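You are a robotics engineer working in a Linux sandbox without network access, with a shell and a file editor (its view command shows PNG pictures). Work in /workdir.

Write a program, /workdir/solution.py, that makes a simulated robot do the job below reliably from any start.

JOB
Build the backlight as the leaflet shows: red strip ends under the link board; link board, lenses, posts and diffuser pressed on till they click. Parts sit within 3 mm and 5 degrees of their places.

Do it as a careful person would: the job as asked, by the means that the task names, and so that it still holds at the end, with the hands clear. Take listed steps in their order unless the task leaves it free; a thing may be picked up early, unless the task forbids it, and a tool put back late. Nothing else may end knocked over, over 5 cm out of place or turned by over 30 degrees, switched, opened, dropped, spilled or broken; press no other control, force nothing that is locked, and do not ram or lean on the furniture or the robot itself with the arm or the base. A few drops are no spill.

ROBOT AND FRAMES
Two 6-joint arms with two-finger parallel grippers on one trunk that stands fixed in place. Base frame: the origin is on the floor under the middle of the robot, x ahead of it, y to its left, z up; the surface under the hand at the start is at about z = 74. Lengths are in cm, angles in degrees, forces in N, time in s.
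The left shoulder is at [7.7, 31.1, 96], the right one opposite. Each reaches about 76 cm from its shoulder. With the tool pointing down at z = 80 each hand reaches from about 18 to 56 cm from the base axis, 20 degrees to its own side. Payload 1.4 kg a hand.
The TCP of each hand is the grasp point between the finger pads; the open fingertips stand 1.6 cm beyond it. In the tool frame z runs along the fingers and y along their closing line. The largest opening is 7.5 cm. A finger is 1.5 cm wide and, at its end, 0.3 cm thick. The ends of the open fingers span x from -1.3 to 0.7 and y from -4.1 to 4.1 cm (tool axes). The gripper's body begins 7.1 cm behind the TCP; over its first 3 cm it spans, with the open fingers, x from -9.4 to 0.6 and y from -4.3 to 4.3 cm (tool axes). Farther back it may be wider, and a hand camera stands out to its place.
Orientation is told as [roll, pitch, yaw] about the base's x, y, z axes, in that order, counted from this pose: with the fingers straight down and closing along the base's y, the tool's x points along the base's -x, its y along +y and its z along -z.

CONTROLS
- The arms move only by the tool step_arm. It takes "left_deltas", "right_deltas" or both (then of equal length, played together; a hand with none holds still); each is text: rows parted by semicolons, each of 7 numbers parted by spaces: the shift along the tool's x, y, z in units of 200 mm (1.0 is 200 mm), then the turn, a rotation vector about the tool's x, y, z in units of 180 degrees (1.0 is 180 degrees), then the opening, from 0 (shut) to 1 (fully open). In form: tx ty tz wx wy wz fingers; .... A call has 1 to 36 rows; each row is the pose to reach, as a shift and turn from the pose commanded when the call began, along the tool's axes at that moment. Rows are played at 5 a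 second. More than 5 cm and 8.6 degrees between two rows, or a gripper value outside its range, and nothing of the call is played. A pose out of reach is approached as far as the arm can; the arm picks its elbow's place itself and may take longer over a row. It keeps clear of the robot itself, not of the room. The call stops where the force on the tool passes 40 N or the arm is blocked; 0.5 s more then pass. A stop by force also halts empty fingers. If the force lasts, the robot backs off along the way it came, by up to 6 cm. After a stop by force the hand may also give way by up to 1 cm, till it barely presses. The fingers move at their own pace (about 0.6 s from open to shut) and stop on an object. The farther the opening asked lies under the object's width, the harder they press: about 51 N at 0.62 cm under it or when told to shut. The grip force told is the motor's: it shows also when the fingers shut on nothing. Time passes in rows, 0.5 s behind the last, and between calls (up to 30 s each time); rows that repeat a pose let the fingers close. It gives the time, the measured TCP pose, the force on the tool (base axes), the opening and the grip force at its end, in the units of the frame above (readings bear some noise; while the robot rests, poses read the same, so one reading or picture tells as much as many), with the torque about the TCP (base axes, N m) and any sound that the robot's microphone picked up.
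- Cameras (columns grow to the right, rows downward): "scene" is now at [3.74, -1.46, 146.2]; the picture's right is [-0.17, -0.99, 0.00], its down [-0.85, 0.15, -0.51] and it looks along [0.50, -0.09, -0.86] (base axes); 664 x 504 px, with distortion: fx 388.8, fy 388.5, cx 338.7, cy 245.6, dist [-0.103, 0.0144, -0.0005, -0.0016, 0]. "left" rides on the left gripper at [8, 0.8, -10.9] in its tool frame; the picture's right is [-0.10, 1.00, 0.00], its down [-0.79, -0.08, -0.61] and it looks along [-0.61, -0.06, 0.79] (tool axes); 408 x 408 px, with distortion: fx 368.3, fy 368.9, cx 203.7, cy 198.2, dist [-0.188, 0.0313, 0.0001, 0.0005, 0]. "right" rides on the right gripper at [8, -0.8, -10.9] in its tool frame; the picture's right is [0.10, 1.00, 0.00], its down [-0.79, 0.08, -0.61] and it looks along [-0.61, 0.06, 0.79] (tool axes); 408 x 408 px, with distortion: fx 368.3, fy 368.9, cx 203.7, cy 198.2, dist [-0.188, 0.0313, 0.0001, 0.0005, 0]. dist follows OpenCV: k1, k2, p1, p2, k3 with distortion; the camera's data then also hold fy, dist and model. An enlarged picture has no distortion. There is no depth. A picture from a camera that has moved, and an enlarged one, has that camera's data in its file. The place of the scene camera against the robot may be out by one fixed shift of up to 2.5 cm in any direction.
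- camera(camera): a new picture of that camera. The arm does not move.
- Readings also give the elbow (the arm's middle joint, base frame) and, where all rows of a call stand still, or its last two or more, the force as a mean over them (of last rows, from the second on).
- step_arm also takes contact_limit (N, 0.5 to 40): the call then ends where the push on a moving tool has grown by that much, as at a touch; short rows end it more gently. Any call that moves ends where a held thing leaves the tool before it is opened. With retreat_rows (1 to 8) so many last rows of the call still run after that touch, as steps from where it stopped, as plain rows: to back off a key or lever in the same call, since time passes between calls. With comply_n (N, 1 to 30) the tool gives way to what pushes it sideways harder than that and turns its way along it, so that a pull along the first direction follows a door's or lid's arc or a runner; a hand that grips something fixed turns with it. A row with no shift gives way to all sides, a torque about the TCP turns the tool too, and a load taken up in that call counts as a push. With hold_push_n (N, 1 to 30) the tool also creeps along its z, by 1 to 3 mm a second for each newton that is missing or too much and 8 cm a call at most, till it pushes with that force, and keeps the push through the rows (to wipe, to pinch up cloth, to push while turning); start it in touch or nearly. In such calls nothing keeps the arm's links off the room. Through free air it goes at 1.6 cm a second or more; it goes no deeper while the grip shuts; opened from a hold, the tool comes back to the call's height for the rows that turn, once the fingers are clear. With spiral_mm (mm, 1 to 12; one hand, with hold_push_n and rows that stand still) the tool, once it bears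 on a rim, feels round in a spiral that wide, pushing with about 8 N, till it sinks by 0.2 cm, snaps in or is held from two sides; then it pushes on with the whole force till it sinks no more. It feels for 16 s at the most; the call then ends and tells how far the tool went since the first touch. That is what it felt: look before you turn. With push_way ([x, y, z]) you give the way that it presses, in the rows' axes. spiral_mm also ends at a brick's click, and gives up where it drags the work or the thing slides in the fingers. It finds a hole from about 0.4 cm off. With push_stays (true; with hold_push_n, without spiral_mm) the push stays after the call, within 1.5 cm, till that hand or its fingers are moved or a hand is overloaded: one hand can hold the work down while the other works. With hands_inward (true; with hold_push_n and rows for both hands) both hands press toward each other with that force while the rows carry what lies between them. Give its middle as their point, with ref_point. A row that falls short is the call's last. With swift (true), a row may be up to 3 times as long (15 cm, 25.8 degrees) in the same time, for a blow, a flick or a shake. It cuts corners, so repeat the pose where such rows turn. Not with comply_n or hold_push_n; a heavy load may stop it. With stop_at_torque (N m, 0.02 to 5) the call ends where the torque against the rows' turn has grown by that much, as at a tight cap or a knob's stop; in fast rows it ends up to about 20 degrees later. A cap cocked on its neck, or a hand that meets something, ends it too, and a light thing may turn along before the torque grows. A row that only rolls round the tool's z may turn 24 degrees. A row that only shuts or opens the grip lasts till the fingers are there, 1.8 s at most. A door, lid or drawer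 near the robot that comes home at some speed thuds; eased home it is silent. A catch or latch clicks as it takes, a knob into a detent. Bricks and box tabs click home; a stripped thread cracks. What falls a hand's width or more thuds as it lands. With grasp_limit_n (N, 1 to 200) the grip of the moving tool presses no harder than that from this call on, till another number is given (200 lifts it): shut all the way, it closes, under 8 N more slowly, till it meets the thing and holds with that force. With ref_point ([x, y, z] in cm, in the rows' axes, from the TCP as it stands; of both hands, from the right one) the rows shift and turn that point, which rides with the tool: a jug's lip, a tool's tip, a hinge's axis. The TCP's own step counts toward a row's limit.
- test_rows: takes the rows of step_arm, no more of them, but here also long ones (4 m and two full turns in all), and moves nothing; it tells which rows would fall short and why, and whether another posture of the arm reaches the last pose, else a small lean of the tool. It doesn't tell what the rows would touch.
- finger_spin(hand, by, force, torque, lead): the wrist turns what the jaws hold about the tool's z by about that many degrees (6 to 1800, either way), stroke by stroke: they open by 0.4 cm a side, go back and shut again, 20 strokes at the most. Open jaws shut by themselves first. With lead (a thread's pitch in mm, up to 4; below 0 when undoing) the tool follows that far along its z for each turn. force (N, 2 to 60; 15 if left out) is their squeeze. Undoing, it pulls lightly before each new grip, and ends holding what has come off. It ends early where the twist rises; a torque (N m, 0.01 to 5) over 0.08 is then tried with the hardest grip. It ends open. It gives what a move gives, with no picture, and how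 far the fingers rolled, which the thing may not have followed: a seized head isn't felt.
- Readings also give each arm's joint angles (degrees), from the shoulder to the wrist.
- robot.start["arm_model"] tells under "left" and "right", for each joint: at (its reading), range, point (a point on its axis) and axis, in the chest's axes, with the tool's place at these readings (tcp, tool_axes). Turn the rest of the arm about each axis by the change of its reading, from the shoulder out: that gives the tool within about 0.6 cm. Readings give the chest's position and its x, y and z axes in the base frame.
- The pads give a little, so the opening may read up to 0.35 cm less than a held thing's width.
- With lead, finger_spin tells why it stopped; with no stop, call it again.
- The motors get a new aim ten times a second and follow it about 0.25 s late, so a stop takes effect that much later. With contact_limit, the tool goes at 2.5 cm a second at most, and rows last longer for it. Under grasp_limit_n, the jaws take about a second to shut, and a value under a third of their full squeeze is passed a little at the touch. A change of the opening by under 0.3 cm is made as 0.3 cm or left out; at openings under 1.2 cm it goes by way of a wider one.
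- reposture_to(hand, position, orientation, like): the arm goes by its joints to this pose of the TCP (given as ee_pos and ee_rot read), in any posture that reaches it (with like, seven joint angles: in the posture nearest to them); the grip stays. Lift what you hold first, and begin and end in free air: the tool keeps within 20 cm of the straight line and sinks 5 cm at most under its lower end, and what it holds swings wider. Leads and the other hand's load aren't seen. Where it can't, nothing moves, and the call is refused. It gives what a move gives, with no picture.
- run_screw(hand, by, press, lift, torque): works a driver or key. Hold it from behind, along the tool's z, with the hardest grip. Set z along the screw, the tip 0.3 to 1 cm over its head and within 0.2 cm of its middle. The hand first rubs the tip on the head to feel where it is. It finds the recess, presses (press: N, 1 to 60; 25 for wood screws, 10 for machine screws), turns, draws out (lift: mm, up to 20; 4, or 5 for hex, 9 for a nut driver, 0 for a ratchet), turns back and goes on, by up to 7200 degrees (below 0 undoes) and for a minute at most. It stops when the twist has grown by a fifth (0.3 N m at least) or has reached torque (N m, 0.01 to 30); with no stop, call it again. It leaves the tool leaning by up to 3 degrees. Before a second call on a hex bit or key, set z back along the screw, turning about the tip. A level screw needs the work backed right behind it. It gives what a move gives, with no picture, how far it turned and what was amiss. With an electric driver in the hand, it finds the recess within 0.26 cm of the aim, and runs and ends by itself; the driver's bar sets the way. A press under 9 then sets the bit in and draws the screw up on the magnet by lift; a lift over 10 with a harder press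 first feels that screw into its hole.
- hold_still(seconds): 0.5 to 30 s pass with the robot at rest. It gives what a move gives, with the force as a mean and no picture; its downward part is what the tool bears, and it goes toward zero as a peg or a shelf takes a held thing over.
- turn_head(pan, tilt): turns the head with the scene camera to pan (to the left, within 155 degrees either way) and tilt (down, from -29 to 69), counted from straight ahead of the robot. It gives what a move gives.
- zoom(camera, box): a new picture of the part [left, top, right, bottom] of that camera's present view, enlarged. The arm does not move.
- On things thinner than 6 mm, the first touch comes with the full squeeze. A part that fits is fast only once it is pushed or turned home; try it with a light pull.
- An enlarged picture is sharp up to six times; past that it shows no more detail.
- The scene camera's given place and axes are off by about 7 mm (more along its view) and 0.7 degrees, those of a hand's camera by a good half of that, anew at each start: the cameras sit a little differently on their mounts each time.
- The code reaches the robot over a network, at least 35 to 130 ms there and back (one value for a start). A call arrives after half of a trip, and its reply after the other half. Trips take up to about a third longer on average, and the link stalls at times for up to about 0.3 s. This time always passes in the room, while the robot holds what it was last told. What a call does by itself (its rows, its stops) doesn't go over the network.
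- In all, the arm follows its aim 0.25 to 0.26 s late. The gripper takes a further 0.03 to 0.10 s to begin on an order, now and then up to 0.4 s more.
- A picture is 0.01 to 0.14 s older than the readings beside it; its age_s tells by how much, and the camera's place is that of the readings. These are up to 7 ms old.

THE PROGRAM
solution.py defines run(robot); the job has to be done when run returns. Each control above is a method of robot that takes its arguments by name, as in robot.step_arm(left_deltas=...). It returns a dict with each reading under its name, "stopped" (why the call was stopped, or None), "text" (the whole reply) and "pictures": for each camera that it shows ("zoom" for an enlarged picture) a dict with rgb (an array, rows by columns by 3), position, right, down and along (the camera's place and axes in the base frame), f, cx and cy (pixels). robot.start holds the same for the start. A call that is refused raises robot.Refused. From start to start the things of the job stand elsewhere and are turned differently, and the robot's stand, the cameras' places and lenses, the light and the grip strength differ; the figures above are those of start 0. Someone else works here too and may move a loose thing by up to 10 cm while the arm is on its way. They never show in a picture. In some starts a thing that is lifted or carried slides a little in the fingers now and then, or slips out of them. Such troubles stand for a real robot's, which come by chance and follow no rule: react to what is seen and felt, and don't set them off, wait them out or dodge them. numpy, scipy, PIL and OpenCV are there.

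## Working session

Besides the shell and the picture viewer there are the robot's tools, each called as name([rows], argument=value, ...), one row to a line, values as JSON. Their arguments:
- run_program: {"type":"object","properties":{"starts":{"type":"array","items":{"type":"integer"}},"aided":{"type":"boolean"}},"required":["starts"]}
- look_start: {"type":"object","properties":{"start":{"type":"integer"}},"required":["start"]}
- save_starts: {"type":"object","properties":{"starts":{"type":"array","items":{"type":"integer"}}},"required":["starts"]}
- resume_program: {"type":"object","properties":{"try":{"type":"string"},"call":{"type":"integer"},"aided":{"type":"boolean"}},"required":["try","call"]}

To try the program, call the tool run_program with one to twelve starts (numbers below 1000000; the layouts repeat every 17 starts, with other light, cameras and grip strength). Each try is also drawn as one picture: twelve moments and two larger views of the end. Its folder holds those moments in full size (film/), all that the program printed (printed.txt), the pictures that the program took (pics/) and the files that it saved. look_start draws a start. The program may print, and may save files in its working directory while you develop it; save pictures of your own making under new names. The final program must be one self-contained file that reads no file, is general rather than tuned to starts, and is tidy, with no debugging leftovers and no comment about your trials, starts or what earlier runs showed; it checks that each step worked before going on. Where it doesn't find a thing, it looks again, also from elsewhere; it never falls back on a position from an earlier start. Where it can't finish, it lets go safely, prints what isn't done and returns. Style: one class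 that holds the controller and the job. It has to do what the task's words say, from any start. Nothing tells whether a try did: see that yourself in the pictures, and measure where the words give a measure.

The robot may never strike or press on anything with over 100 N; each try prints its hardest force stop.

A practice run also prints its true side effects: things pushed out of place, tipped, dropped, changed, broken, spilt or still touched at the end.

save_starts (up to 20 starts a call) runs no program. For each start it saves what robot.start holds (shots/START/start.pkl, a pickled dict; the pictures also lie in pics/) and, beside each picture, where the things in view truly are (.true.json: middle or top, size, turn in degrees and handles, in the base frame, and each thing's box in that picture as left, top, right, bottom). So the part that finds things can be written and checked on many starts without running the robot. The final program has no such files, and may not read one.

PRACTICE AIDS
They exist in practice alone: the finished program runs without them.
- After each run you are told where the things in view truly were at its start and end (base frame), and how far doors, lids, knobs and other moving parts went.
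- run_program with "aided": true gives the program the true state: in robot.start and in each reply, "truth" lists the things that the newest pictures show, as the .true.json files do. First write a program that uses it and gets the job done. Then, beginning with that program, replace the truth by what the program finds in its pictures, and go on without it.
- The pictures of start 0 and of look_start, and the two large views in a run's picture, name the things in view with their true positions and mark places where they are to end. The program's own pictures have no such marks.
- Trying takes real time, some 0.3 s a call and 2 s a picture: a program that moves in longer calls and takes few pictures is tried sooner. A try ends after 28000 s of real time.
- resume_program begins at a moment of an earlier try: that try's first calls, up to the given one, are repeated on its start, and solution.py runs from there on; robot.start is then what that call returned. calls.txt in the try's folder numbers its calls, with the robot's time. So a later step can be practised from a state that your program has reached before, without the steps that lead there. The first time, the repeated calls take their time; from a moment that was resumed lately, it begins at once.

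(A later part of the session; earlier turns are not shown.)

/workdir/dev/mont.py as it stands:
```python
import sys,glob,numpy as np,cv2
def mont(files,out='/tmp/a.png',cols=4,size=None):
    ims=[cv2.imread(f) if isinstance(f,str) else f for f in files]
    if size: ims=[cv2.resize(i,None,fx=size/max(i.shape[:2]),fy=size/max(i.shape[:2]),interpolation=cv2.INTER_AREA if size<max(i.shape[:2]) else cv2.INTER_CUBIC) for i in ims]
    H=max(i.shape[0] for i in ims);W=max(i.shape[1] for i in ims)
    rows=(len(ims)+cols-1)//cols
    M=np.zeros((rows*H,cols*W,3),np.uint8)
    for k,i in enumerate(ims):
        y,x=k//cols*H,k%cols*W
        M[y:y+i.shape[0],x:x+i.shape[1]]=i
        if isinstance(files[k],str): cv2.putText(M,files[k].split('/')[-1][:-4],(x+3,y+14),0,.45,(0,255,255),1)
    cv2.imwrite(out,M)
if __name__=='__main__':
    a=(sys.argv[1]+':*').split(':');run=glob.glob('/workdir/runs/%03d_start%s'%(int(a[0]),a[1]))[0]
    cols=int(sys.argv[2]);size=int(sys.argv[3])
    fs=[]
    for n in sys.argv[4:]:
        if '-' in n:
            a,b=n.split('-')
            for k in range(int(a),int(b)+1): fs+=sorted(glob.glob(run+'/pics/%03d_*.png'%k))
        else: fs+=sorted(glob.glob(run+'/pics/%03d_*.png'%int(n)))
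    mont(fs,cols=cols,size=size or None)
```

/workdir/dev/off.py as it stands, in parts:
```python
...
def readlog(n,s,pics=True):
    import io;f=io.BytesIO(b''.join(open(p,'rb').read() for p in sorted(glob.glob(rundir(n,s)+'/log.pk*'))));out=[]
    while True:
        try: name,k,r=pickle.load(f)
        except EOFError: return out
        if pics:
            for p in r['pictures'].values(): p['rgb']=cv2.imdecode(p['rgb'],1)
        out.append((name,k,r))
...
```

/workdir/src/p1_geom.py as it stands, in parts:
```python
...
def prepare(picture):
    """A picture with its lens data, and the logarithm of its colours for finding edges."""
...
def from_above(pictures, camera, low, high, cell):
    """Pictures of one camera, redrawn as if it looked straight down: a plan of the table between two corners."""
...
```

```bash
cd /workdir; cat src/p5_plan.py src/p7_job.py
```

```text
    # ------------------------------------------------------------ planning

    def holder(self):
        return next((arm for arm in self.arms.values() if arm.grasp), None)

    def effort(self, arm, tools):
        return strain(arm.hand, self.true_joints(arm, tools), tools)

    def visit_costs(self, arm, tools, heights=None, points=None):
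        """The cost of coming down to each tool pose: infinite where the hand can't, or would meet something."""
        costs = self.effort(arm, tools)
        index = np.flatnonzero(np.isfinite(costs))
        barred = joint_margin(self.true_joints(arm, shifted(tools[index], APPROACH * Z))) < 0.5
        near = tools[index, 0, 3] < PLATE_FRONT + 17
        low, close, above = (overreach(shifted(tools[index[near]], rise * Z), hand_points(2.5)) for rise in (-0.3, 1.5, APPROACH))
        costs[index[near]] += above
        barred[near] |= low + close > 0
        if heights is not None:
            overlap = -clearance(heights, tools[index], points)
            costs[index] += 30 * np.maximum(overlap - 0.05, 0)
            barred |= overlap > 0.25
        costs[index[barred]] = np.inf
        for failed in self.setbacks:
            apart, alike = norm(tools[:, :3, 3] - failed[:3, 3]), (tools[:, :3, :3] * failed[:3, :3]).sum(axis=1)
            costs += 3 * (apart < 9) * (alike[:, 1] ** 2 > 0.9) + 3 * (apart < 2) * (alike[:, 2] > 0.98)
        return costs

    def picks(self, thing, where):
        """The grasps that the arms can reach on a part that lies like this."""
        heights = self.heights(thing)
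        found, options = grasps(thing.kind, where, heights), []
        for arm in self.arms.values() if found else ():
            costs = self.visit_costs(arm, where @ np.array([grasp.hold for grasp in found]))
            options += [Record(**vars(grasp), arm=arm, thing=thing, heights=heights, effort=grasp.cost + cost, failed=False)
                        for grasp, cost in zip(found, costs) if np.isfinite(cost)]
        return options

    def candidates(self, kind):
        """The grasps on the loose parts of a kind; parts that lie in the pan come first."""
        options = {False: [], True: []}
        for thing in self.loose(kind):
            in_pan = (abs(carry(inverse(self.where(self.pan)), self.where(thing)[:3, 3])[:2]) < (14, 9)).all()
            options[in_pan] += self.picks(thing, self.where(thing))
        return options[True] or options[False]

    def easiest_press(self, arm, tools, costs, force):
        """Adds the cost of pressing to the costs of those tool poses that may be the best, and tells which one is."""
        least = np.inf
        for k in np.argsort(costs):
            if costs[k] < least:
                costs[k] += cramp(arm.hand, tools[k], force)
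                least = min(least, costs[k])
        return costs.argmin()

    def seat_plan(self, grasp, seat):
        """The cost of taking a part to its seat with a grasp, and the best of the part's turns there."""
        ways = SYMMETRY[seat.kind]
        tools = self.where(self.pan) @ seat.local @ ways @ grasp.hold
        costs = 1.5 * self.visit_costs(grasp.arm, tools, grasp.heights, hand_points(grasp.width + 0.5, grasp.width))
        best = self.easiest_press(grasp.arm, tools, costs, PUSH[seat.kind])
        return costs[best], ways[best]

    def free_places(self, seat, heights):
        """Places where a part may be left on its way to a seat, with a cost for each."""
        heights = np.where(self.bare, heights, TABLE + 20)
        edges = cv2.morphologyEx(heights, cv2.MORPH_GRADIENT, np.ones((3, 3), np.uint8)) > 0.2
        room = cv2.distanceTransform(np.uint8(~edges), cv2.DIST_L2, 3) * CELL
        spots = MAP_CORNER + 10 * CELL * np.argwhere(self.bare[::10, ::10])
        goal = carry(self.where(self.pan), seat.local[:3, 3])
        next_hand = min(SIDE, key=lambda hand: norm(shoulder(hand) - goal))
        costs = ((norm(spots - shoulder(next_hand)[:2]) - 38) / 9) ** 2 + np.maximum(30 - spots[:, 0], 0)
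        costs += 10 / np.clip(height_at(room, spots), 1, 6) if seat.kind in ROUND else 1
        best = np.argsort(costs)[:800]
        places = shifted(np.tile(turns(30), (len(best), 1, 1)), np.repeat(np.c_[spots[best], 0 * best], 12, axis=0))
        places[:, 2, 3] = beds(seat.kind, places, heights)
        safe = np.isfinite(places[:, 2, 3])
        return Record(poses=places[safe], costs=np.repeat(costs[best], 12)[safe])

    def rest_plans(self, grasp, places, limit=np.inf):
        """Ways to set a part down from a grasp, so that it stands better or lies nearer; the best first."""
        options = []
        for poise in poises(grasp.thing.kind, grasp.hold, grasp.width + 0.8)[:6]:
            if poise.cost > limit:
                break
            tools, rests = places.poses @ poise.tool, places.poses @ poise.rest
            best = np.argsort(places.costs + self.visit_costs(grasp.arm, tools))[:150]
            costs = self.visit_costs(grasp.arm, tools[best], grasp.heights, hand_points(grasp.width + 0.8))
            options += [Record(tool=tools[k], rest=rests[k], flips=poise.flips, cost=cost + poise.cost + places.costs[k])
                        for k, cost in zip(best, costs) if np.isfinite(cost)]
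        return sorted(options, key=lambda option: option.cost)

    def best_grasp(self, options, seat, by_stages=True):
        """The grasp that gets a part to a seat most easily, at once or by way of a resting place."""
        best, least, places = None, np.inf, {}
        options = sorted(options, key=lambda grasp: grasp.effort)
        for grasp in options:
            if grasp.effort < least:
                grasp.total = grasp.effort + self.seat_plan(grasp, seat)[0]
                best, least = (grasp, grasp.total) if grasp.total < least else (best, least)
        for grasp in options if by_stages else ():
            ahead = grasp.effort + self.detour
            if ahead < least:
                key = grasp.thing.number
                places[key] = places.get(key) or self.free_places(seat, grasp.heights)
                plans = self.rest_plans(grasp, places[key], least - ahead)
                if plans and ahead + plans[0].cost < least:
                    best = grasp
                    grasp.total = least = ahead + plans[0].cost
        return best

    def best_rest(self, grasp, seat):
        """The way to set a held part down from which it gets on best, or None."""
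        tried = []
        for plan in self.rest_plans(grasp, self.free_places(seat, grasp.heights)):
            if all(norm(twist_to(plan.rest, other.rest) * (1, 1, 1, 0.1, 0.1, 0.06)) > 3.5 for other in tried):
                onward = self.best_grasp(self.picks(grasp.thing, plan.rest), seat, plan.flips > 0)
                plan.total = plan.cost + (onward.total if onward else 100)
                tried.append(plan)
            if len(tried) >= (4 if any(other.total < 100 for other in tried) else 10):
                break
        return min(tried, key=lambda plan: plan.total, default=None)

    def drag_plans(self, thing):
        """Ways to slide a part with the closed fingertips to where it can be pinched."""
        body, where, points = SHAPES[thing.kind], self.where(thing), hand_points(0)
        heights, all_heights, middle = self.heights(thing), self.heights(), carry(where, body.middle)
        for degrees in range(0, 360, 30):
            way = spin(degrees * Z) @ X
            path = np.array([shifted(where, way * length) for length in np.linspace(0.5, DRAG, 10)])
            if clearance(heights, path, body.points).min() < -0.15 or not height_at(self.bare, middle + DRAG * way):
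                continue
            onward = min((grasp.effort for grasp in self.picks(thing, path[-1])), default=np.inf)
            rear = min(((middle - carry(where, body.corners)) @ way).max(), 5)
            for arm in self.arms.values() if np.isfinite(onward) else ():
                tools, costs = [], []
                for lean, roll, back in itertools.product(range(-30, 67, 6), range(-90, 91, 45), (1.1, 0.5, 0.1, -0.3)):
                    axes = spin(heading(middle - shoulder(arm.hand)) * Z) @ spin(-lean * Y) @ spin(roll * Z) @ DOWN
                    tip = axes @ points[(points[:24] @ axes[2]).argmin()]
                    tools.append(pose(middle - (rear + back) * way - tip, axes))
                    costs.append(onward - 8 * back)
                tools = np.array(tools)
                tools[:, 2, 3] -= np.minimum(clearance(all_heights, tools, points), clearance(heights, tools, points) - 0.25)
                costs += self.visit_costs(arm, tools) + self.visit_costs(arm, shifted(tools, DRAG * way), heights, points)
                costs[clearance(all_heights, shifted(tools, way), points) > 0.1] = np.inf
                if np.isfinite(costs.min()):
                    yield Record(arm=arm, thing=thing, way=way, cost=costs.min(), hold=inverse(where) @ tools[costs.argmin()])

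    # ------------------------------------------------------------ the job

    def get_bearings(self):
        """Finds the things, and learns how arms and cameras truly stand."""
        self.call("turn_head", pan=0, tilt=58)
        self.survey()
        for _ in range(3):
            seen = [self.calibrate(arm) for arm in self.arms.values()]
            if not self.survey() and all(seen):
                break
            for arm in self.arms.values():
                self.loosen(arm, JOINT_ERROR_SPREAD.ravel())
                self.loosen(arm.parent, BASE_SPREAD)
        self.oriented = True

    def recover(self):
        """After a mishap: frees the hands from the work, and notes a part that has been lost."""
        for arm in self.arms.values():
            width = self.reply[arm.hand + "_width"]
            if arm.grasp and width < arm.grasp.width - 0.5:
                self.forget(arm.grasp.thing)
                arm.grasp, self.up_to_date = None, False
            if not arm.grasp and arm.opening < width + 0.3:
                self.grip(arm, width + 0.8)
            low = carry(self.where(arm), self.bulk(arm))[:, 2].min()
            if low < TABLE + 4.2:
                self.lift(arm, TABLE + 4.8 - low)

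    def advance(self, seat):
        """Does the next thing that brings a part nearer to a seat."""
        if not self.up_to_date:
            self.survey()
        arm = self.holder()
        if arm:
            grasp = arm.grasp
            grasp.heights = self.heights()
            cost, turn = self.seat_plan(grasp, seat)
            cost += 100 * grasp.failed
            plan = self.best_rest(grasp, seat) if cost > self.detour else None
            self.log("holding", cost, plan and (plan.cost, plan.total, plan.flips, plan.rest[:3, 3]))
            if plan and plan.total + self.detour - DETOUR / 2 < cost:
                return self.put_down(arm, plan)
            return self.install(arm, seat, turn) if np.isfinite(cost) else self.unload()
        if not self.loose(seat.kind):
            self.survey()
            self.search(seat.kind)
        grasp = self.best_grasp(self.candidates(seat.kind), seat)
        if grasp:
            self.log("pick", seat.kind, grasp.arm.hand, self.where(grasp.thing)[:3, 3], grasp.effort, grasp.total, grasp.width,
                     grasp.hold[:3, 3], angle((self.where(grasp.thing) @ grasp.hold)[:3, 2], -Z), grasp.thin)
            return self.pick(grasp)
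        plans = [plan for thing in self.loose(seat.kind) for plan in self.drag_plans(thing)]
        if plans:
            return self.drag(min(plans, key=lambda plan: plan.cost))
        for thing in self.loose(seat.kind)[:1]:
            self.peer(self.where(thing)[:3, 3], next(self.rolls), thing)
        raise RuntimeError(f"no {seat.kind} can be reached")

    def persist(self, what, done, step, *arguments):
        """Repeats a step, through some mishaps, till something is done."""
        self.setbacks, self.mishaps, self.detour = [], 0, DETOUR
        for _ in range(30):
            if not self.attempt(step, *arguments):
                self.mishaps += 1
                self.attempt(self.recover)
            if done():
                return
            if self.mishaps > 9:
                break
        raise RuntimeError(f"gave up on {what}")

    def fill(self, seat):
        self.persist(f"a {seat.kind}", lambda: seat.thing, self.advance, seat)

    def inspect(self):
        """Makes sure that the parts put in so far are on their places, before the next one covers them."""
        self.survey()
        picture = self.view_of_pan()
        self.observe(picture, self.pan)
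        self.log("inspect", [(seat.kind[0], *(lambda f: (round(f.share, 2), f.count, round(f.surprise)) if f else ())(self.compare(picture, seat.thing))) for seat in self.seats if seat.thing])
        for seat in self.seats:
            if seat.thing and self.observe(picture, seat.thing, least=0.7 if seat.kind == "strip" else 0.4) is False:
                self.note(f"a {seat.kind} has left its place")
                self.forget(seat.thing)
                seat.thing, self.up_to_date = None, False

    def close_cover(self):
        """Presses the diffuser home: in its middle, else along its frame."""
        self.park_both()
        self.check_seat(self.seats[-1], self.view_of_pan())
        self.closed = any(self.press_on(spot) for spot in COVER_SPOTS)
        if not self.closed:
            raise RuntimeError("the diffuser did not click")

    def next_seat(self):
        return next((seat for seat in self.seats if not seat.thing), None)

    def assemble(self):
        self.persist("finding the things", lambda: self.oriented, self.get_bearings)
        for _ in range(len(self.seats) + 8):
            if self.next_seat() and self.next_seat().kind in ("board", "diffuser"):
                self.attempt(self.inspect)
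            if self.next_seat():
                self.fill(self.next_seat())
            elif not self.attempt(self.close_cover):
                self.recover()
            if self.closed:
                return

    def unload(self):
        """Lays a part that is still in a hand on a free place, as it hangs in the fingers."""
        arm = self.holder()
        if arm:
            thing, heights = arm.grasp.thing, self.heights()
            places = self.free_places(next(seat for seat in self.seats if seat.kind == thing.kind), heights)
            tools = self.where(arm)[None]
            if len(places.poses):
                tools = places.poses @ pose(axes=self.where(thing)[:3, :3]) @ inverse(thing.local)
            tools[:, 2, 3] -= clearance(heights, tools, self.bulk(arm))
            tool = tools[self.visit_costs(arm, tools).argmin()]
            self.go(arm, shifted(tool, APPROACH * Z))
            self.glide(arm, tool, free=False)
            self.let_go(arm, 1.2)
            self.forget(thing)
            self.up_to_date = False
            self.lift(arm)

    def build(self):
        self.attempt(self.assemble)
        for step in (self.recover, self.unload, self.recover, self.park_both):
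            self.attempt(step)
        undone = [seat.kind for seat in self.seats if not seat.thing] + ["the diffuser's click"] * (not self.closed)
        self.note("not done: " + ", ".join(undone) if undone else "the backlight is built")


def run(robot):
    Backlight(robot).build()
```

```bash
cd /workdir; cat src/p6_handle.py
```

```text
    # ------------------------------------------------------------ handling

    def lift(self, arm, height=APPROACH):
        self.glide(arm, shifted(self.where(arm), height * Z))

    def come_over(self, arm, thing, hold):
        """Travels to a point over a loose part and makes sure that the part still lies there."""
        before = self.where(thing)
        self.go(arm, shifted(before @ hold, APPROACH * Z))
        picture, seen = self.look_at(arm, thing)
        if seen or self.observe(picture, thing, ASTRAY, least=max(0.75 - 0.07 * self.mishaps, 0.5)) is not False:
            return
        self.forget(thing)
        self.rummage(arm, picture, before[:3, 3])
        self.up_to_date &= self.missing(thing.kind) <= 0
        raise RuntimeError(f"the {thing.kind} does not lie as it did")

    def pick(self, grasp):
        arm, thing = grasp.arm, grasp.thing

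        def goal(height=0.0):
            return shifted(self.where(thing) @ grasp.hold, height * Z)

        arm.opening = grasp.opening
        self.setbacks.append(goal())
        self.come_over(arm, thing, grasp.hold)
        if (clearance(self.heights(thing), goal(), hand_points(grasp.opening, grasp.width)) < -0.3
                or joint_margin(self.true_joints(arm, goal())) < 0.3):
            raise RuntimeError(f"the {thing.kind} needs another grasp")
        for height in (1.5, 0.6):
            self.glide(arm, goal(height))
            self.look_at(arm, thing, goal()[:3, 3])
        for _ in range(4):
            miss = twist_to(goal(), self.where(arm))
            if miss[2] < -0.1:
                self.glide(arm, goal(), 0.5, free=False)
            elif norm(miss[:2]) > 0.2 and not grasp.thin:
                self.trim(arm, goal()[:3, 3], miss * (1, 1, 0, 0, 0, 0))
        self.log("at grasp", twist_to(goal(), self.where(arm)))
        if twist_to(goal(), self.where(arm))[2] < -0.6:
            raise RuntimeError(f"something keeps the fingers from the {thing.kind}")
        if grasp.thin:
            self.push(arm, 3)
        if thing.kind in ROUND:    # its size in a close view tells how far off it is
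            self.look_at(arm, thing, carry(self.where(thing), SHAPES[thing.kind].middle), 55)
        offset = twist_to(inverse(self.where(arm)) @ goal(), np.eye(4))
        self.up_to_date, was_up_to_date = False, self.up_to_date
        width = self.grip(arm, 0)
        self.log("width", width, offset)
        if not -0.36 < width - grasp.width < 0.15:
            raise RuntimeError(f"the fingers missed the {thing.kind}")
        # The pads centre the part and turn it square; in their own plane it stays as it lay.
        held = nudged(np.eye(4), offset * (1, 0, 1, 0, 1, 0)) @ inverse(grasp.hold)
        self.reattach(thing, arm, self.where(arm) @ held, [0.1, 0.05, 0.1, 1.5, 1.5, 1])
        arm.grasp, self.up_to_date = grasp, was_up_to_date
        self.lift(arm)
        self.check_hold(arm, self.snap(arm, None if SHAPES[thing.kind].radius > 6 else self.where(arm)[:3, 3]))
        self.setbacks.pop()

    def check_hold(self, arm, picture):
        """Sees how the held part sits in the fingers, for it may have slid."""
        grasp = arm.grasp
        if self.reply[arm.hand + "_width"] < grasp.width - 0.5:
            raise RuntimeError(f"the {grasp.thing.kind} has left the fingers")
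        fits = [self.compare(picture, grasp.thing, doubt) for doubt in (CREPT, SLID)]
        fits = [fit for fit in fits if fit and fit.count >= 24 and fit.share > 0.5]
        if fits:
            self.absorb(max(fits, key=lambda fit: fit.share - 0.06 * (fit is not fits[0])))
        self.log("hold", [(round(fit.share, 2), fit.count, round(fit.surprise)) for fit in fits],
                 twist_to(grasp.thing.local @ grasp.hold, np.eye(4)))
        grasp.hold = inverse(grasp.thing.local)
        return bool(fits)

    def let_go(self, arm, gap):
        self.grip(arm, self.reply[arm.hand + "_width"] + gap)
        arm.grasp = None

    def put_down(self, arm, plan):
        """Sets the held part down on the way to its seat."""
        thing, carried = arm.grasp.thing, plan.tool @ arm.grasp.thing.local

        def goal(height):
            return shifted(carried @ inverse(thing.local), height * Z)

        self.detour += DETOUR
        self.go(arm, goal(APPROACH))
        picture = self.snap(arm)
        self.check_hold(arm, picture)
        self.take_in(picture, thing)
        if angle(goal(0)[:3, 2], plan.tool[:3, 2]) > 5:
            raise RuntimeError(f"the {thing.kind} has turned in the fingers")
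        self.glide(arm, goal(0.6))
        self.glide(arm, goal(0), 0.5, free=False)
        self.push(arm, 2.5, rows=2)
        self.push(arm, 0, rows=1)
        miss = twist_to(self.where(thing), carried)
        self.log("put", miss)
        self.let_go(arm, 0.9)
        self.reattach(thing, None, nudged(plan.rest, miss * (1, 1, 0, 0, 0, 1)), [0.2, 0.2, 0.03, 0.7, 0.7, 4])
        self.tie(thing, arm)
        self.lift(arm)
        self.come_over(arm, thing, inverse(self.where(thing)) @ shifted(self.where(arm), -APPROACH * Z))

    def drag(self, plan):
        """Slides a part with the closed fingertips, resting lightly on it or just behind it."""
        arm, thing = plan.arm, plan.thing
        arm.opening = 0.0
        self.come_over(arm, thing, plan.hold)
        self.glide(arm, shifted(self.where(thing) @ plan.hold, Z))
        self.look_at(arm, thing, self.where(thing)[:3, 3])
        start = self.where(thing) @ plan.hold
        self.setbacks.append(start)
        self.forget(thing)
        self.up_to_date = False
        self.glide(arm, start, 0.5, free=False)
        self.push(arm, 2)
        load = self.loaded(arm, 2)
        path = [self.motor_joints(arm, shifted(start, length * plan.way)) + load for length in np.linspace(1, DRAG + 1, 6)]
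        self.play(arm, self.rows_along(arm, path, 0.15))
        self.lift(arm)

    def press(self, arm, hardest):
        """Presses down, harder and harder, till something clicks. Tells whether it did."""
        before, force = self.clicks, 8.0
        while True:
            self.attempt(self.push, arm, force)
            felt = norm(self.reply[arm.hand + "_ft_force"])
            self.log("push", force, self.reply[arm.hand + "_ft_force"], self.clicks - before)
            harder = min(force + 6, hardest, force * 38 / max(felt, 1))
            if self.clicks > before or harder < force + 1 or self.fell_short():
                break
            force = harder
        self.attempt(self.push, arm, 0.5, 2)
        return self.clicks > before

    def look_at_seat(self, arm, near):
        """Sees the held part and the pan in one picture, and makes sure that the pan has not been moved."""
        thing = arm.grasp.thing
        point = carry(self.where(arm), 1.5 * Z) if near and SHAPES[thing.kind].radius < 6 else None
        picture = self.snap(arm, point, 110)
        self.check_hold(arm, picture)
        fits = [self.compare(picture, node) for node in self.things() if self.pan in (node, node.parent)]
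        fits = [fit for fit in fits if fit and fit.count >= 24]
        self.log("seat", [(fit.node.kind, round(fit.share, 2), fit.count, round(fit.surprise)) for fit in fits])
        if not near and fits and sum(fit.share * fit.count for fit in fits) < 0.5 * sum(fit.count for fit in fits):
            self.up_to_date = False
            raise RuntimeError("the pan is not where it was")
        for fit in fits:
            self.observe(picture, fit.node, least=0.52)
        if thing.kind == "diffuser":
            self.observe(self.view_of_pan(), thing, least=0.55)

    def view_of_pan(self):
        """An enlarged picture of the pan from the scene camera."""
        lens = prepare(self.robot.start["pictures"]["scene"])
        pixel = project(lens, carry(inverse(self.where(self.head)), self.where(self.pan)[:3, 3] + 3 * Z))
        box_ = [*(pixel - (125, 95)).astype(int).tolist(), *(pixel + (125, 95)).astype(int).tolist()]
        picture = prepare(self.call("zoom", camera="scene", box=box_)["pictures"]["zoom"])
        picture.camera, picture.turned = self.head, np.eye(4)
        return picture

    def miss(self, thing, goal, where):
        """The twist that takes a part from a pose to its goal, and how far that moves the part's holes sideways."""
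        twist = twist_to(goal, where) * (1, 1, 1, 1, 1, thing.kind not in ROUND)
        return twist, norm(twist[:2]) + np.radians(abs(twist[5])) * 0.6 * SHAPES[thing.kind].radius

    def line_up(self, arm, entry):
        """Brings the held part, by looking and trimming, to where the shoulder will lower it into its place."""
        thing = arm.grasp.thing
        for attempt in range(8):
            self.look_at_seat(arm, near=True)
            where = self.where(thing)
            height = where[2, 3] - entry()[2, 3]
            miss, aside = self.miss(thing, entry(), self.lowered(arm, where, height))
            self.log("miss", height, miss)
            slant = norm(miss[3:5]) / (1 + 0.15 * attempt)
            if not 0.15 < height < 0.9 or norm(miss[:2]) > 0.5 or slant > (1.1 if SHAPES[thing.kind].radius > 6 else 3):
                if height < 0.9:
                    self.lift(arm, 1.2)
                self.glide(arm, self.lowered(arm, entry(), -HOVER) @ inverse(thing.local))
            elif aside > 0.07 + 0.03 * attempt:
                self.trim(arm, where[:3, 3], miss)
            else:
                return
        raise RuntimeError(f"the {thing.kind} can't be lined up")

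    def ease_in(self, arm, place):
        """Lowers the held part by the shoulder alone; if it lands on top of its pins, slides it till it drops over them."""
        thing, clicks = arm.grasp.thing, self.clicks
        slide, drop = np.zeros(6), twist_to(self.where(thing), place())[2]
        for overshoot in (0.15, 0.3, 0.45, 0.6, 0):
            self.trim(arm, self.where(thing)[:3, 3], slide, drop + 0.27)
            self.log("down", twist_to(self.where(thing), place(0)))
            self.look_at_seat(arm, near=True)
            miss, aside = self.miss(thing, place(UNPRESSED[thing.kind]), self.where(thing))
            self.log("seen down", twist_to(self.where(thing), place(0)))
            if self.clicks > clicks or np.hypot(aside, min(miss[2], 0)) < (0.5 if thing.kind == "diffuser" else 0.22):
                return
            if aside > 0.8 or miss[2] < -0.8:    # something may lie in the way
                self.up_to_date = False
                break
            slide, drop = miss * (1 + overshoot / max(aside, 0.25)), 0
        raise RuntimeError(f"the {thing.kind} came down beside its place")

    def install(self, arm, seat, turn):
        """Takes the held part to its seat, presses it home and lets go."""
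        thing = arm.grasp.thing

        def place(height=ENTRY[seat.kind]):
            return shifted(self.where(self.pan) @ seat.local @ turn, height * Z)

        self.setbacks.append(place(0) @ inverse(thing.local))
        self.go(arm, place(APPROACH) @ inverse(thing.local))
        self.look_at_seat(arm, near=False)
        tool = place(0) @ inverse(thing.local)
        if (clearance(self.heights(), tool, hand_points(arm.grasp.width)) < -0.3
                or joint_margin(self.true_joints(arm, tool)) < 0.3):
            raise RuntimeError(f"the {thing.kind} has turned in the fingers")
        self.glide(arm, shifted(self.lowered(arm, place(), -HOVER), 0.9 * Z) @ inverse(thing.local))
        self.look_at_seat(arm, near=True)
        self.glide(arm, self.lowered(arm, place(), -HOVER) @ inverse(thing.local))
        self.line_up(arm, place)
        before = self.clicks
        self.ease_in(arm, place)
        if seat.kind in ("strip", "diffuser"):
            self.push(arm, PUSH[seat.kind])
            self.log("pushed", twist_to(self.where(thing), place(0)))
            if twist_to(self.where(thing), place(0))[2] > 0.28 + 0.3 * (seat.kind == "diffuser"):
                raise RuntimeError(f"the {thing.kind} does not go down")
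            self.push(arm, 0.5, rows=2)
        elif self.clicks == before and not self.press(arm, min(PUSH[seat.kind] + 2 * len(self.setbacks), 38)):
            arm.grasp.failed = True
            raise RuntimeError(f"the {thing.kind} did not click")
        self.let_go(arm, 0.6)
        self.reattach(thing, self.pan, place(0), 0.02)
        self.loosen(self.pan, (0.03, 0.03, 0, 0, 0, 0.1))
        seat.thing = thing
        self.setbacks.pop()
        self.lift(arm)
        if seat.kind == "strip":
            self.check_seat(seat, self.snap(arm))

    def check_seat(self, seat, picture):
        """Measures how a part that does not click lies; one that is not down on its place counts as loose again."""
        thing = seat.thing
        home = thing.local
        self.take_in(picture, thing)
        seen = self.observe(picture, thing, (0.2, 0.2, 0.2, 2, 1, 1), least=0.55)
        ends = SHAPES[thing.kind].corners
        apart = norm(carry(thing.local, ends) - carry(home, ends)).max()
        self.log("check", seen, apart, twist_to(thing.local, home))
        if seen is False or apart > (0.36 if seat.kind == "strip" else 0.6):
            seat.thing, self.up_to_date = None, bool(seen) and self.up_to_date
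            self.reattach(thing, None, self.where(thing), [0.1, 0.1, 0.1, 1, 1, 1])
            raise RuntimeError(f"the {thing.kind} is not down on its place")
        self.reattach(thing, self.pan, self.where(self.pan) @ home, [0.04, 0.04, 0.03, 0.3, 0.1, 0.2])

    def press_on(self, spot):
        """Presses with closed fingertips on a spot, given in the pan's frame. Tells whether something clicked."""
        point, options = carry(self.where(self.pan), spot), []
        for arm, lean, roll in itertools.product(self.arms.values(), range(-10, 31, 5), range(-90, 91, 30)):
            axes = spin(heading(point - shoulder(arm.hand)) * Z) @ spin(-lean * Y) @ spin(roll * Z) @ DOWN
            tool = pose(point - FINGER_TIP * axes[:, 2], axes)
            cost = self.visit_costs(arm, tool[None])[0] + abs(lean) / 10 + cramp(arm.hand, tool, 34)
            options.append(Record(cost=cost, arm=arm, tool=tool))
        best = min(options, key=lambda option: option.cost)
        if not np.isfinite(best.cost):
            return False
        best.arm.opening = 0.0
        self.go(best.arm, shifted(best.tool, 2 * Z))
        self.grip(best.arm, 0, rows=2)
        self.glide(best.arm, best.tool, 0.4, free=False)
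        clicked = self.press(best.arm, 38)
        self.lift(best.arm, 3)
        return clicked
```

```bash
cd /workdir/dev; export PYTHONPATH=$PYTHONPATH:.; cat devlib.py; cat off.py | head -80; cat lg.sh; cat xpre.py
```

```text
import pickle,time,traceback,zlib
np.set_printoptions(precision=2,suppress=True,linewidth=200)
NAMES={'backlight pan':'pan','light strip':'strip','frosted lens':'lens','support post':'post','link board':'board','framed diffuser':'diffuser'}
class Tap:
    def __init__(s,robot):
        s._r=robot;s.start=robot.start;s.Refused=robot.Refused;s.n=0;s.f=open('log.pk','wb');s.truth=[];s.part=0
        if len(s.start.get('pictures',{}))<3:
            s.start=dict(robot.hold_still(seconds=.5));s.start['pictures']={c:robot.camera(camera=c)['pictures'][c] for c in('scene','left','right')}
        s.dump(('start',{},s.start))
    def dump(s,e):
        name,k,r=e;r=dict(r);r['pictures']={c:{**p,'rgb':cv2.imencode('.png',np.ascontiguousarray(p['rgb']))[1]} for c,p in r.get('pictures',{}).items()}
        if s.f.tell()>35e6: s.part+=1;s.f=open('log.pk%d'%s.part,'wb')
        pickle.dump((name,k,r),s.f);s.f.flush()
    def __getattr__(s,name):
        def call(**k):
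            r=getattr(s._r,name)(**k);s.n+=1;s.dump((name,k,r))
            if r.get('pictures'):
                T=r.get('truth',[]);s.truth=T['things'] if isinstance(T,dict) else T
            return r
        return call
LOG=open('dev.txt','w',buffering=1) if not os.environ.get('OFFLINE') else None
def say(*a): print(*a,file=LOG)
def true_pose(t):
    k=NAMES[t['name']];return pose(t['centre'],spin((t['yaw']+(180 if k=='post' and t['tilt']>45 else 0))*Z)@spin((90 if t['tilt']>60 else 0)*Y))@pose((0,0,-t['size'][2]/2))
def fmt(x):
    if isinstance(x,(float,np.floating)): return '%.2f'%x
    if isinstance(x,(tuple,list)): return '('+' '.join(fmt(y) for y in x)+')'
    if isinstance(x,np.ndarray): return '['+' '.join('%.2f'%y for y in x.ravel())+']'
    return str(x)
class TimeUp(Exception): pass
class Dev(Backlight):
    limit=1900;stop_after=None;prefill=0
    def log(s,*a):
        if a[0] not in('guess','blot','peak') or s.robot.n>12: say(s.robot.n,'%.0f'%s.reply['time_s'],*map(fmt,a))
    def note(s,t): s.log('NOTE',str(t))
    def call(s,c,**k):
        if s.reply['time_s']>s.limit: raise TimeUp()
        r=Backlight.call(s,c,**k)
        if r.get('heard'): s.log('HEARD',r['heard'])
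        return r
    def tru(s,thing):
        """true and estimated middle, in the pan's frame"""
        T=[t for t in s.robot.truth if NAMES.get(t['name'])==thing.kind];P=[t for t in s.robot.truth if 'pan' in t['name']]
        if P: s.tp=true_pose(P[0])
        if not T or not hasattr(s,'tp') or not s.pan: return ''
        c=SHAPES[thing.kind].corners;m=carry(s.tp@inverse(s.where(s.pan))@s.where(thing),(c.min(0)+c.max(0))/2)
        t=min(T,key=lambda t:norm(m-t['centre']))
        return 'err %s tilt %.0f/%d'%(fmt(m-t['centre']),angle(s.where(thing)[:3,2],Z),t['tilt'])
    def check_hold(s,arm,pic):
        r=Backlight.check_hold(s,arm,pic);s.log('  true',s.tru(arm.grasp.thing));return r
    def find_pan(s,plan):
        r=Backlight.find_pan(s,plan)
        for seat in s.seats[:s.prefill]: seat.thing=s.new_thing(seat.kind,seat.local.copy(),[.02]*6,s.pan)
        s.prefill=0;return r
    def survey(s):
        r=Backlight.survey(s);s.log('SURVEY moved',r,{k:s.missing(k) for k in COUNT if s.missing(k)});return r
    def observe(s,picture,node,doubt=0,least=0.62,**finger):
        s.last=None;r=Backlight.observe(s,picture,node,doubt,least,**finger);f=s.last
        if r is False or (r and f.surprise>12 and least>0): s.log('   obs',r,node.kind,node.number,s.where(node)[:3,3],f.share,f.count,'s%.0f'%f.surprise)
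        return r
    def compare(s,*a,**k): s.last=Backlight.compare(s,*a,**k);return s.last
    def grip(s,arm,o,rows=4):
        if o==0 and getattr(s,'target',None) is not None and s.target in s.nodes: s.log('  target',s.tru(s.target))
        return Backlight.grip(s,arm,o,rows)
    def pick(s,g): s.target=g.thing;Backlight.pick(s,g);s.target=None
    def drag(s,p): s.log('DRAG',p.thing.kind,p.arm.hand,s.where(p.thing)[:3,3],p.way,p.cost);Backlight.drag(s,p)
    def press_on(s,spot): s.log('PRESS',spot);r=Backlight.press_on(s,spot);s.view_of_pan();s.log('  true',[(t['centre'],t['tilt']) for t in s.robot.truth if t['name'] in('framed diffuser','backlight pan')]);return r
    def fill(s,seat):
        s.log('==== SEAT',sum(x.thing is not None for x in s.seats),seat.kind);Backlight.fill(s,seat)
def run(robot):
    d=Dev(Tap(robot))
    try: d.build()
    except TimeUp: d.log('TIME UP')
    except Exception: say(traceback.format_exc());print(traceback.format_exc()[-300:])
    print('filled',sum(x.thing is not None for x in d.seats),'t',d.reply['time_s'])
import os,glob,sys
os.environ['OFFLINE']='1';os.environ['OPENBLAS_NUM_THREADS']='1'
_f='/tmp/all_%d.py'%os.getuid();_s=''.join(open(f).read() for f in sorted(glob.glob('/workdir/src/p[0-9]*.py'))+['/workdir/dev/devlib.py']);open(_f,'w').write(_s);exec(compile(_s,_f,'exec'))
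from mont import mont
def rundir(n,s): return glob.glob('/workdir/runs/%03d_start%s'%(n,s))[0]
def readlog(n,s,pics=True):
    import io;f=io.BytesIO(b''.join(open(p,'rb').read() for p in sorted(glob.glob(rundir(n,s)+'/log.pk*'))));out=[]
    while True:
        try: name,k,r=pickle.load(f)
        except EOFError: return out
        if pics:
            for p in r['pictures'].values(): p['rgb']=cv2.imdecode(p['rgb'],1)
        out.append((name,k,r))
def truth(r):
    T=r.get('truth',[]);return T['things'] if isinstance(T,dict) else T
def rtool(r,h): return pose(r[h+'_ee_pos'],Rotation.from_euler('xyz',r[h+'_ee_rot'],degrees=True).as_matrix()@DOWN)
def draw(pic,fits,k=2):
    im=cv2.resize(np.clip(pic.rgb,0,255).astype(np.uint8)[...,::-1],None,fx=k,fy=k,interpolation=cv2.INTER_CUBIC)
    for f in fits:
        if f is None: continue
        for (u,v),g in zip(f.line.pixels,f.found):
            cv2.circle(im,(int((u+.5)*k*16-8),int((v+.5)*k*16-8)),12,(0,255,0) if g>.5 else (0,0,255),-1,cv2.LINE_AA,4)
    return im
#!/bin/bash
# lg.sh run start from to [exclude regex]
awk -v a=$3 -v b=$4 '$1>=a && $1<=b' /workdir/runs/$(printf %03d $1)_start$2/dev.txt | grep -v -E "${5:-zzzz}" | sed -E 's/ +/ /g; s/([^0-9])0\.([0-9])/\1.\2/g' | cut -c1-${6:-150}
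Dev.prefill=10;Dev.limit=900
def fill(s,seat):
    s.log('==== SEAT',sum(x.thing is not None for x in s.seats),seat.kind);Backlight.fill(s,seat)
    raise TimeUp()
Dev.fill=fill
```

```bash
cd /workdir/dev; export PYTHONPATH=$PYTHONPATH:.; ls -la ../runs/025_start19 | head -20; bash lg.sh 25 19 20 140 'guess|peak' 200 | head -120
```

```text
total 18628
drwxr-xr-x  4 agent agent     4096 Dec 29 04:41 .
drwxr-xr-x 82 agent agent     4096 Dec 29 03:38 ..
-rw-r--r--  1 agent agent    12107 Jan  1  1970 calls.txt
-rw-r--r--  1 agent agent    27898 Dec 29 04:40 dev.txt
drwxr-xr-x  2 agent agent     4096 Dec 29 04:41 film
-rw-r--r--  1 agent agent  1325861 Jan  1  1970 film.png
-rw-r--r--  1 agent agent 17564501 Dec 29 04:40 log.pk
drwxr-xr-x  2 agent agent     4096 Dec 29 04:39 pics
-rw-r--r--  1 agent agent       18 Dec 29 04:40 printed.txt
-rw-r--r--  1 agent agent   116508 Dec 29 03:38 solution.py
20 733 obs False lens 21 [39.46 -27.31 75.27] .58 38 s1
27 737 SURVEY moved False {'lens': 1}
27 737 ==== SEAT 10 lens
33 737 blot 1.00 12.57
33 737 blot 1.00 12.51
33 737 blot 1.00 11.47
33 737 blot 1.00 10.98
33 737 blot .99 10.00
33 737 blot .96 7.21
33 737 blot .93 7.06
33 737 blot .92 6.87
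33 737 blot .90 5.67
33 737 blot .88 5.21
33 737 blot .87 5.11
33 737 blot .86 5.81
33 737 blot .80 4.62
33 737 blot .75 3.16
33 737 blot .73 2.58
33 737 blot .68 3.20
33 737 blot .68 3.32
33 737 blot .66 2.46
33 737 blot .64 2.23
33 737 blot .64 2.84
33 737 blot .62 1.97
33 737 blot .56 3.01
33 737 SURVEY moved False {'lens': -2}
33 737 pick lens right [36.98 -45.43 77.00] 1.16 28.14 1.80 [-.58 .65 -.03] 18.00 False
37 755 obs False lens 174 [32.24 -53.17 75.69] .40 48 s2
37 755 obs False lens 174 [32.24 -53.17 75.69] .28 51 s1
37 755 obs False lens 224 [38.56 -41.54 75.81] .41 41 s6
37 755 obs False lens 224 [38.56 -41.54 75.81] .48 38 s1
37 755 obs False lens 88 [36.89 -45.47 77.00] .23 50 s2
37 755 obs False lens 88 [36.89 -45.47 77.00] .44 43 s8
37 755 blot 1.00 12.02
37 755 blot 1.00 12.02
37 755 blot 1.00 9.97
37 755 blot .99 8.61
37 755 blot .97 8.09
37 755 blot .97 7.61
37 755 blot .95 7.25
37 755 blot .93 6.20
37 755 blot .84 5.32
37 755 blot .83 4.54
37 755 blot .83 5.14
37 755 blot .81 4.66
37 755 blot .79 3.91
37 755 blot .78 3.72
37 755 blot .75 3.46
37 755 blot .72 3.15
37 755 blot .65 2.63
37 755 blot .64 3.18
37 755 blot .60 1.54
37 755 blot .58 2.48
37 755 blot .57 2.42
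37 755 NOTE the lens does not lie as it did
39 769 pick lens right [38.06 -46.13 75.03] .28 .61 1.80 [.02 -.01 1.77] .88 False
41 771 obs False post 334 [36.53 -45.80 75.03] .46 80 s4
41 771 obs False post 334 [36.53 -45.80 75.03] .58 78 s4
41 771 obs False lens 342 [38.05 -46.13 75.03] .56 46 s2
49 779 at grasp [-.15 .07 -.69 .35 .54 -.13]
49 779 NOTE something keeps the fingers from the lens
52 783 pick lens right [37.77 -46.41 75.07] 1.69 2.51 1.80 [-.13 -.02 1.87] 10.91 False
62 794 at grasp [-.24 .17 -.57 .65 .78 -.04]
63 794 target err [.20 -.05 .09] tilt 0/0
64 795 width 1.66 [.24 .24 .52 -.25 .37 1.54]
66 797 hold ((.97 41 1) (.97 41 0)) [.23 .02 .53 .41 -.91 .03]
66 797 true err [.26 -.08 .01] tilt 2/1
66 797 holding .74 None
68 799 hold ((.93 42 1) (.91 42 0)) [.01 -.01 -.01 -.10 .01 -.03]
68 799 true err [.20 -.05 -.07] tilt 1/0
68 799 seat ((pan .95 244 0) (strip .89 85 0) (strip .98 89 0) (lens .98 51 0) (lens .98 52 0) (lens .94 24 0) (lens .95 38 0) (lens .92 50 0))
70 802 hold ((.99 42 0) (.99 42 0)) [-.01 .00 -.01 .03 .41 -.10]
70 802 true err [.16 -.08 .05] tilt 2/1
70 802 seat ((pan .91 81 2) (strip .96 26 1) (strip .98 61 2) (lens .81 24 1))
72 803 hold ((.92 42 0) (.94 42 0)) [.01 .00 -.02 -.06 .09 -.06]
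72 803 true err [.11 -.05 -.01] tilt 2/1
72 803 seat ((pan .90 83 1) (strip .98 64 1) (lens .70 24 0))
72 803 miss 1.11 [.12 -.01 .00 .13 -.42 -.00]
74 805 hold ((.97 42 0) (.97 42 0)) [.00 -.00 -.01 -.06 .13 -.04]
74 805 true err [.10 -.05 .02] tilt 2/1
74 805 seat ((pan .89 79 1) (strip .98 63 1) (lens .78 27 1))
74 805 miss 1.04 [.10 .09 .00 .00 -.46 -.00]
76 806 hold ((.97 42 0) (.97 42 0)) [.01 -.00 -.01 -.07 -.04 -.02]
76 806 true err [.14 .04 -.02] tilt 2/1
76 806 seat ((pan .86 88 5) (strip .92 62 3) (lens .78 27 3))
76 806 miss .90 [.20 .04 .00 -.11 -.31 .00]
78 808 hold ((.97 42 0) (.97 42 0)) [.00 -.00 -.01 .00 .04 -.03]
78 808 true err [.03 -.07 .00] tilt 1/1
78 808 seat ((pan .78 90 3) (strip .97 61 4) (lens .78 27 2))
78 808 miss .85 [.20 .03 .00 -.09 -.27 .00]
80 809 hold ((.99 42 0) (.99 42 0)) [-.00 -.00 .00 -.02 .06 -.02]
80 809 true err [.12 -.08 -.00] tilt 2/1
80 809 seat ((pan .89 89 1) (strip .93 61 2) (lens .69 27 0))
80 809 miss .84 [.12 .02 .00 -.17 -.18 .00]
81 811 down [.19 -.04 .39 .11 -.66 -.23]
82 811 hold ((.83 42 0) (.88 41 0)) [-.01 -.00 .01 -.02 .19 -.08]
82 811 true err [.11 -.05 -.04] tilt 1/0
82 811 seat ((pan .85 99 1) (strip .92 39 1) (lens .74 24 0))
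82 811 seen down [.18 -.03 .38 .14 -.43 -.14]
83 813 down [-.08 -.01 .35 .21 .09 -.17]
84 813 hold ((.89 42 0) (.97 41 0)) [-.06 .02 .13 .74 -.62 .18]
84 813 true err [.25 -.02 -.09] tilt 1/1
84 813 seat ((pan .82 101 1) (strip .92 39 1) (lens .71 24 0))
84 813 seen down [.02 -.01 .22 -.46 -.49 -.50]
85 815 push 8.00 (.60 -.60 5.20) 0
86 817 push 14.00 (1.10 -.40 9.70) 0
87 818 push 20.00 (1.30 -.40 16.70) 0
88 820 push 24 (1.60 -.30 19.90) 0
89 822 NOTE the lens did not click
91 825 holding 101.49 (2.23 3.14 0 [32.00 -2.00 74.00])
93 829 hold ((.75 40 6) (.97 39 3)) [.49 -.02 .03 -.58 -16.32 -.20]
93 829 true err [.10 .12 -.15] tilt 17/17
93 829 NOTE the lens has turned in the fingers
95 832 holding 100.54 (2.17 3.06 0 [32.00 -4.00 74.00])
97 836 hold ((.97 39 0) (1.00 39 0)) [.03 -.00 -.05 -.06 -.21 -.23]
97 836 true err [-.11 -.09 -.16] tilt 2/2
101 841 put [.18 -.31 -.11 -.64 -.87 .14]
104 845 pick lens right [32.17 -4.34 74.00] .36 .89 1.80 [.11 .03 1.81] 5.91 False
114 854 at grasp [-.02 .21 .04 .69 .14 -.58]
115 854 target err [-.15 -.09 .02] tilt 1/0
```

```bash
cd /workdir/dev; export PYTHONPATH=$PYTHONPATH:.; cat > w1.py <<'E'
from off import *
L=readlog(25,19)
print([ (i,l[0]) for i,l in enumerate(L[:40])])
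tiles=[prepare(L[i][2]['pictures']['zoom']) for i in range(28,34)]
plan=from_above(tiles,tiles[0].told,(14,-78),(84,66),0.1)
im=np.clip(plan.rgb,0,255).astype(np.uint8)
# crop x 20..60, y -65..-25
c=im[int((66+25)/.1):int((66+68)/.1),int((20-14)/.1):int((60-14)/.1)]
f=c.astype(np.float32)
tint=f[...,2]/(f[...,0]+1)
t=np.clip((tint-0.95)/0.3*255,0,255).astype(np.uint8)
r=np.clip((f[...,0]-150)*2.4,0,255).astype(np.uint8)
out=np.hstack([c[...,::-1],cv2.cvtColor(t,cv2.COLOR_GRAY2BGR),cv2.cvtColor(r,cv2.COLOR_GRAY2BGR)])
cv2.imwrite('/tmp/a.png',cv2.resize(out,None,fx=1.4,fy=1.4,interpolation=cv2.INTER_CUBIC))
E
python3 w1.py
```

```text
[(0, 'start'), (1, 'turn_head'), (2, 'zoom'), (3, 'zoom'), (4, 'zoom'), (5, 'zoom'), (6, 'zoom'), (7, 'zoom'), (8, 'step_arm'), (9, 'camera'), (10, 'step_arm'), (11, 'camera'), (12, 'step_arm'), (13, 'camera'), (14, 'step_arm'), (15, 'step_arm'), (16, 'camera'), (17, 'step_arm'), (18, 'camera'), (19, 'step_arm'), (20, 'camera'), (21, 'step_arm'), (22, 'zoom'), (23, 'zoom'), (24, 'zoom'), (25, 'zoom'), (26, 'zoom'), (27, 'zoom'), (28, 'zoom'), (29, 'zoom'), (30, 'zoom'), (31, 'zoom'), (32, 'zoom'), (33, 'zoom'), (34, 'step_arm'), (35, 'camera'), (36, 'hold_still'), (37, 'camera'), (38, 'step_arm'), (39, 'step_arm')]
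```

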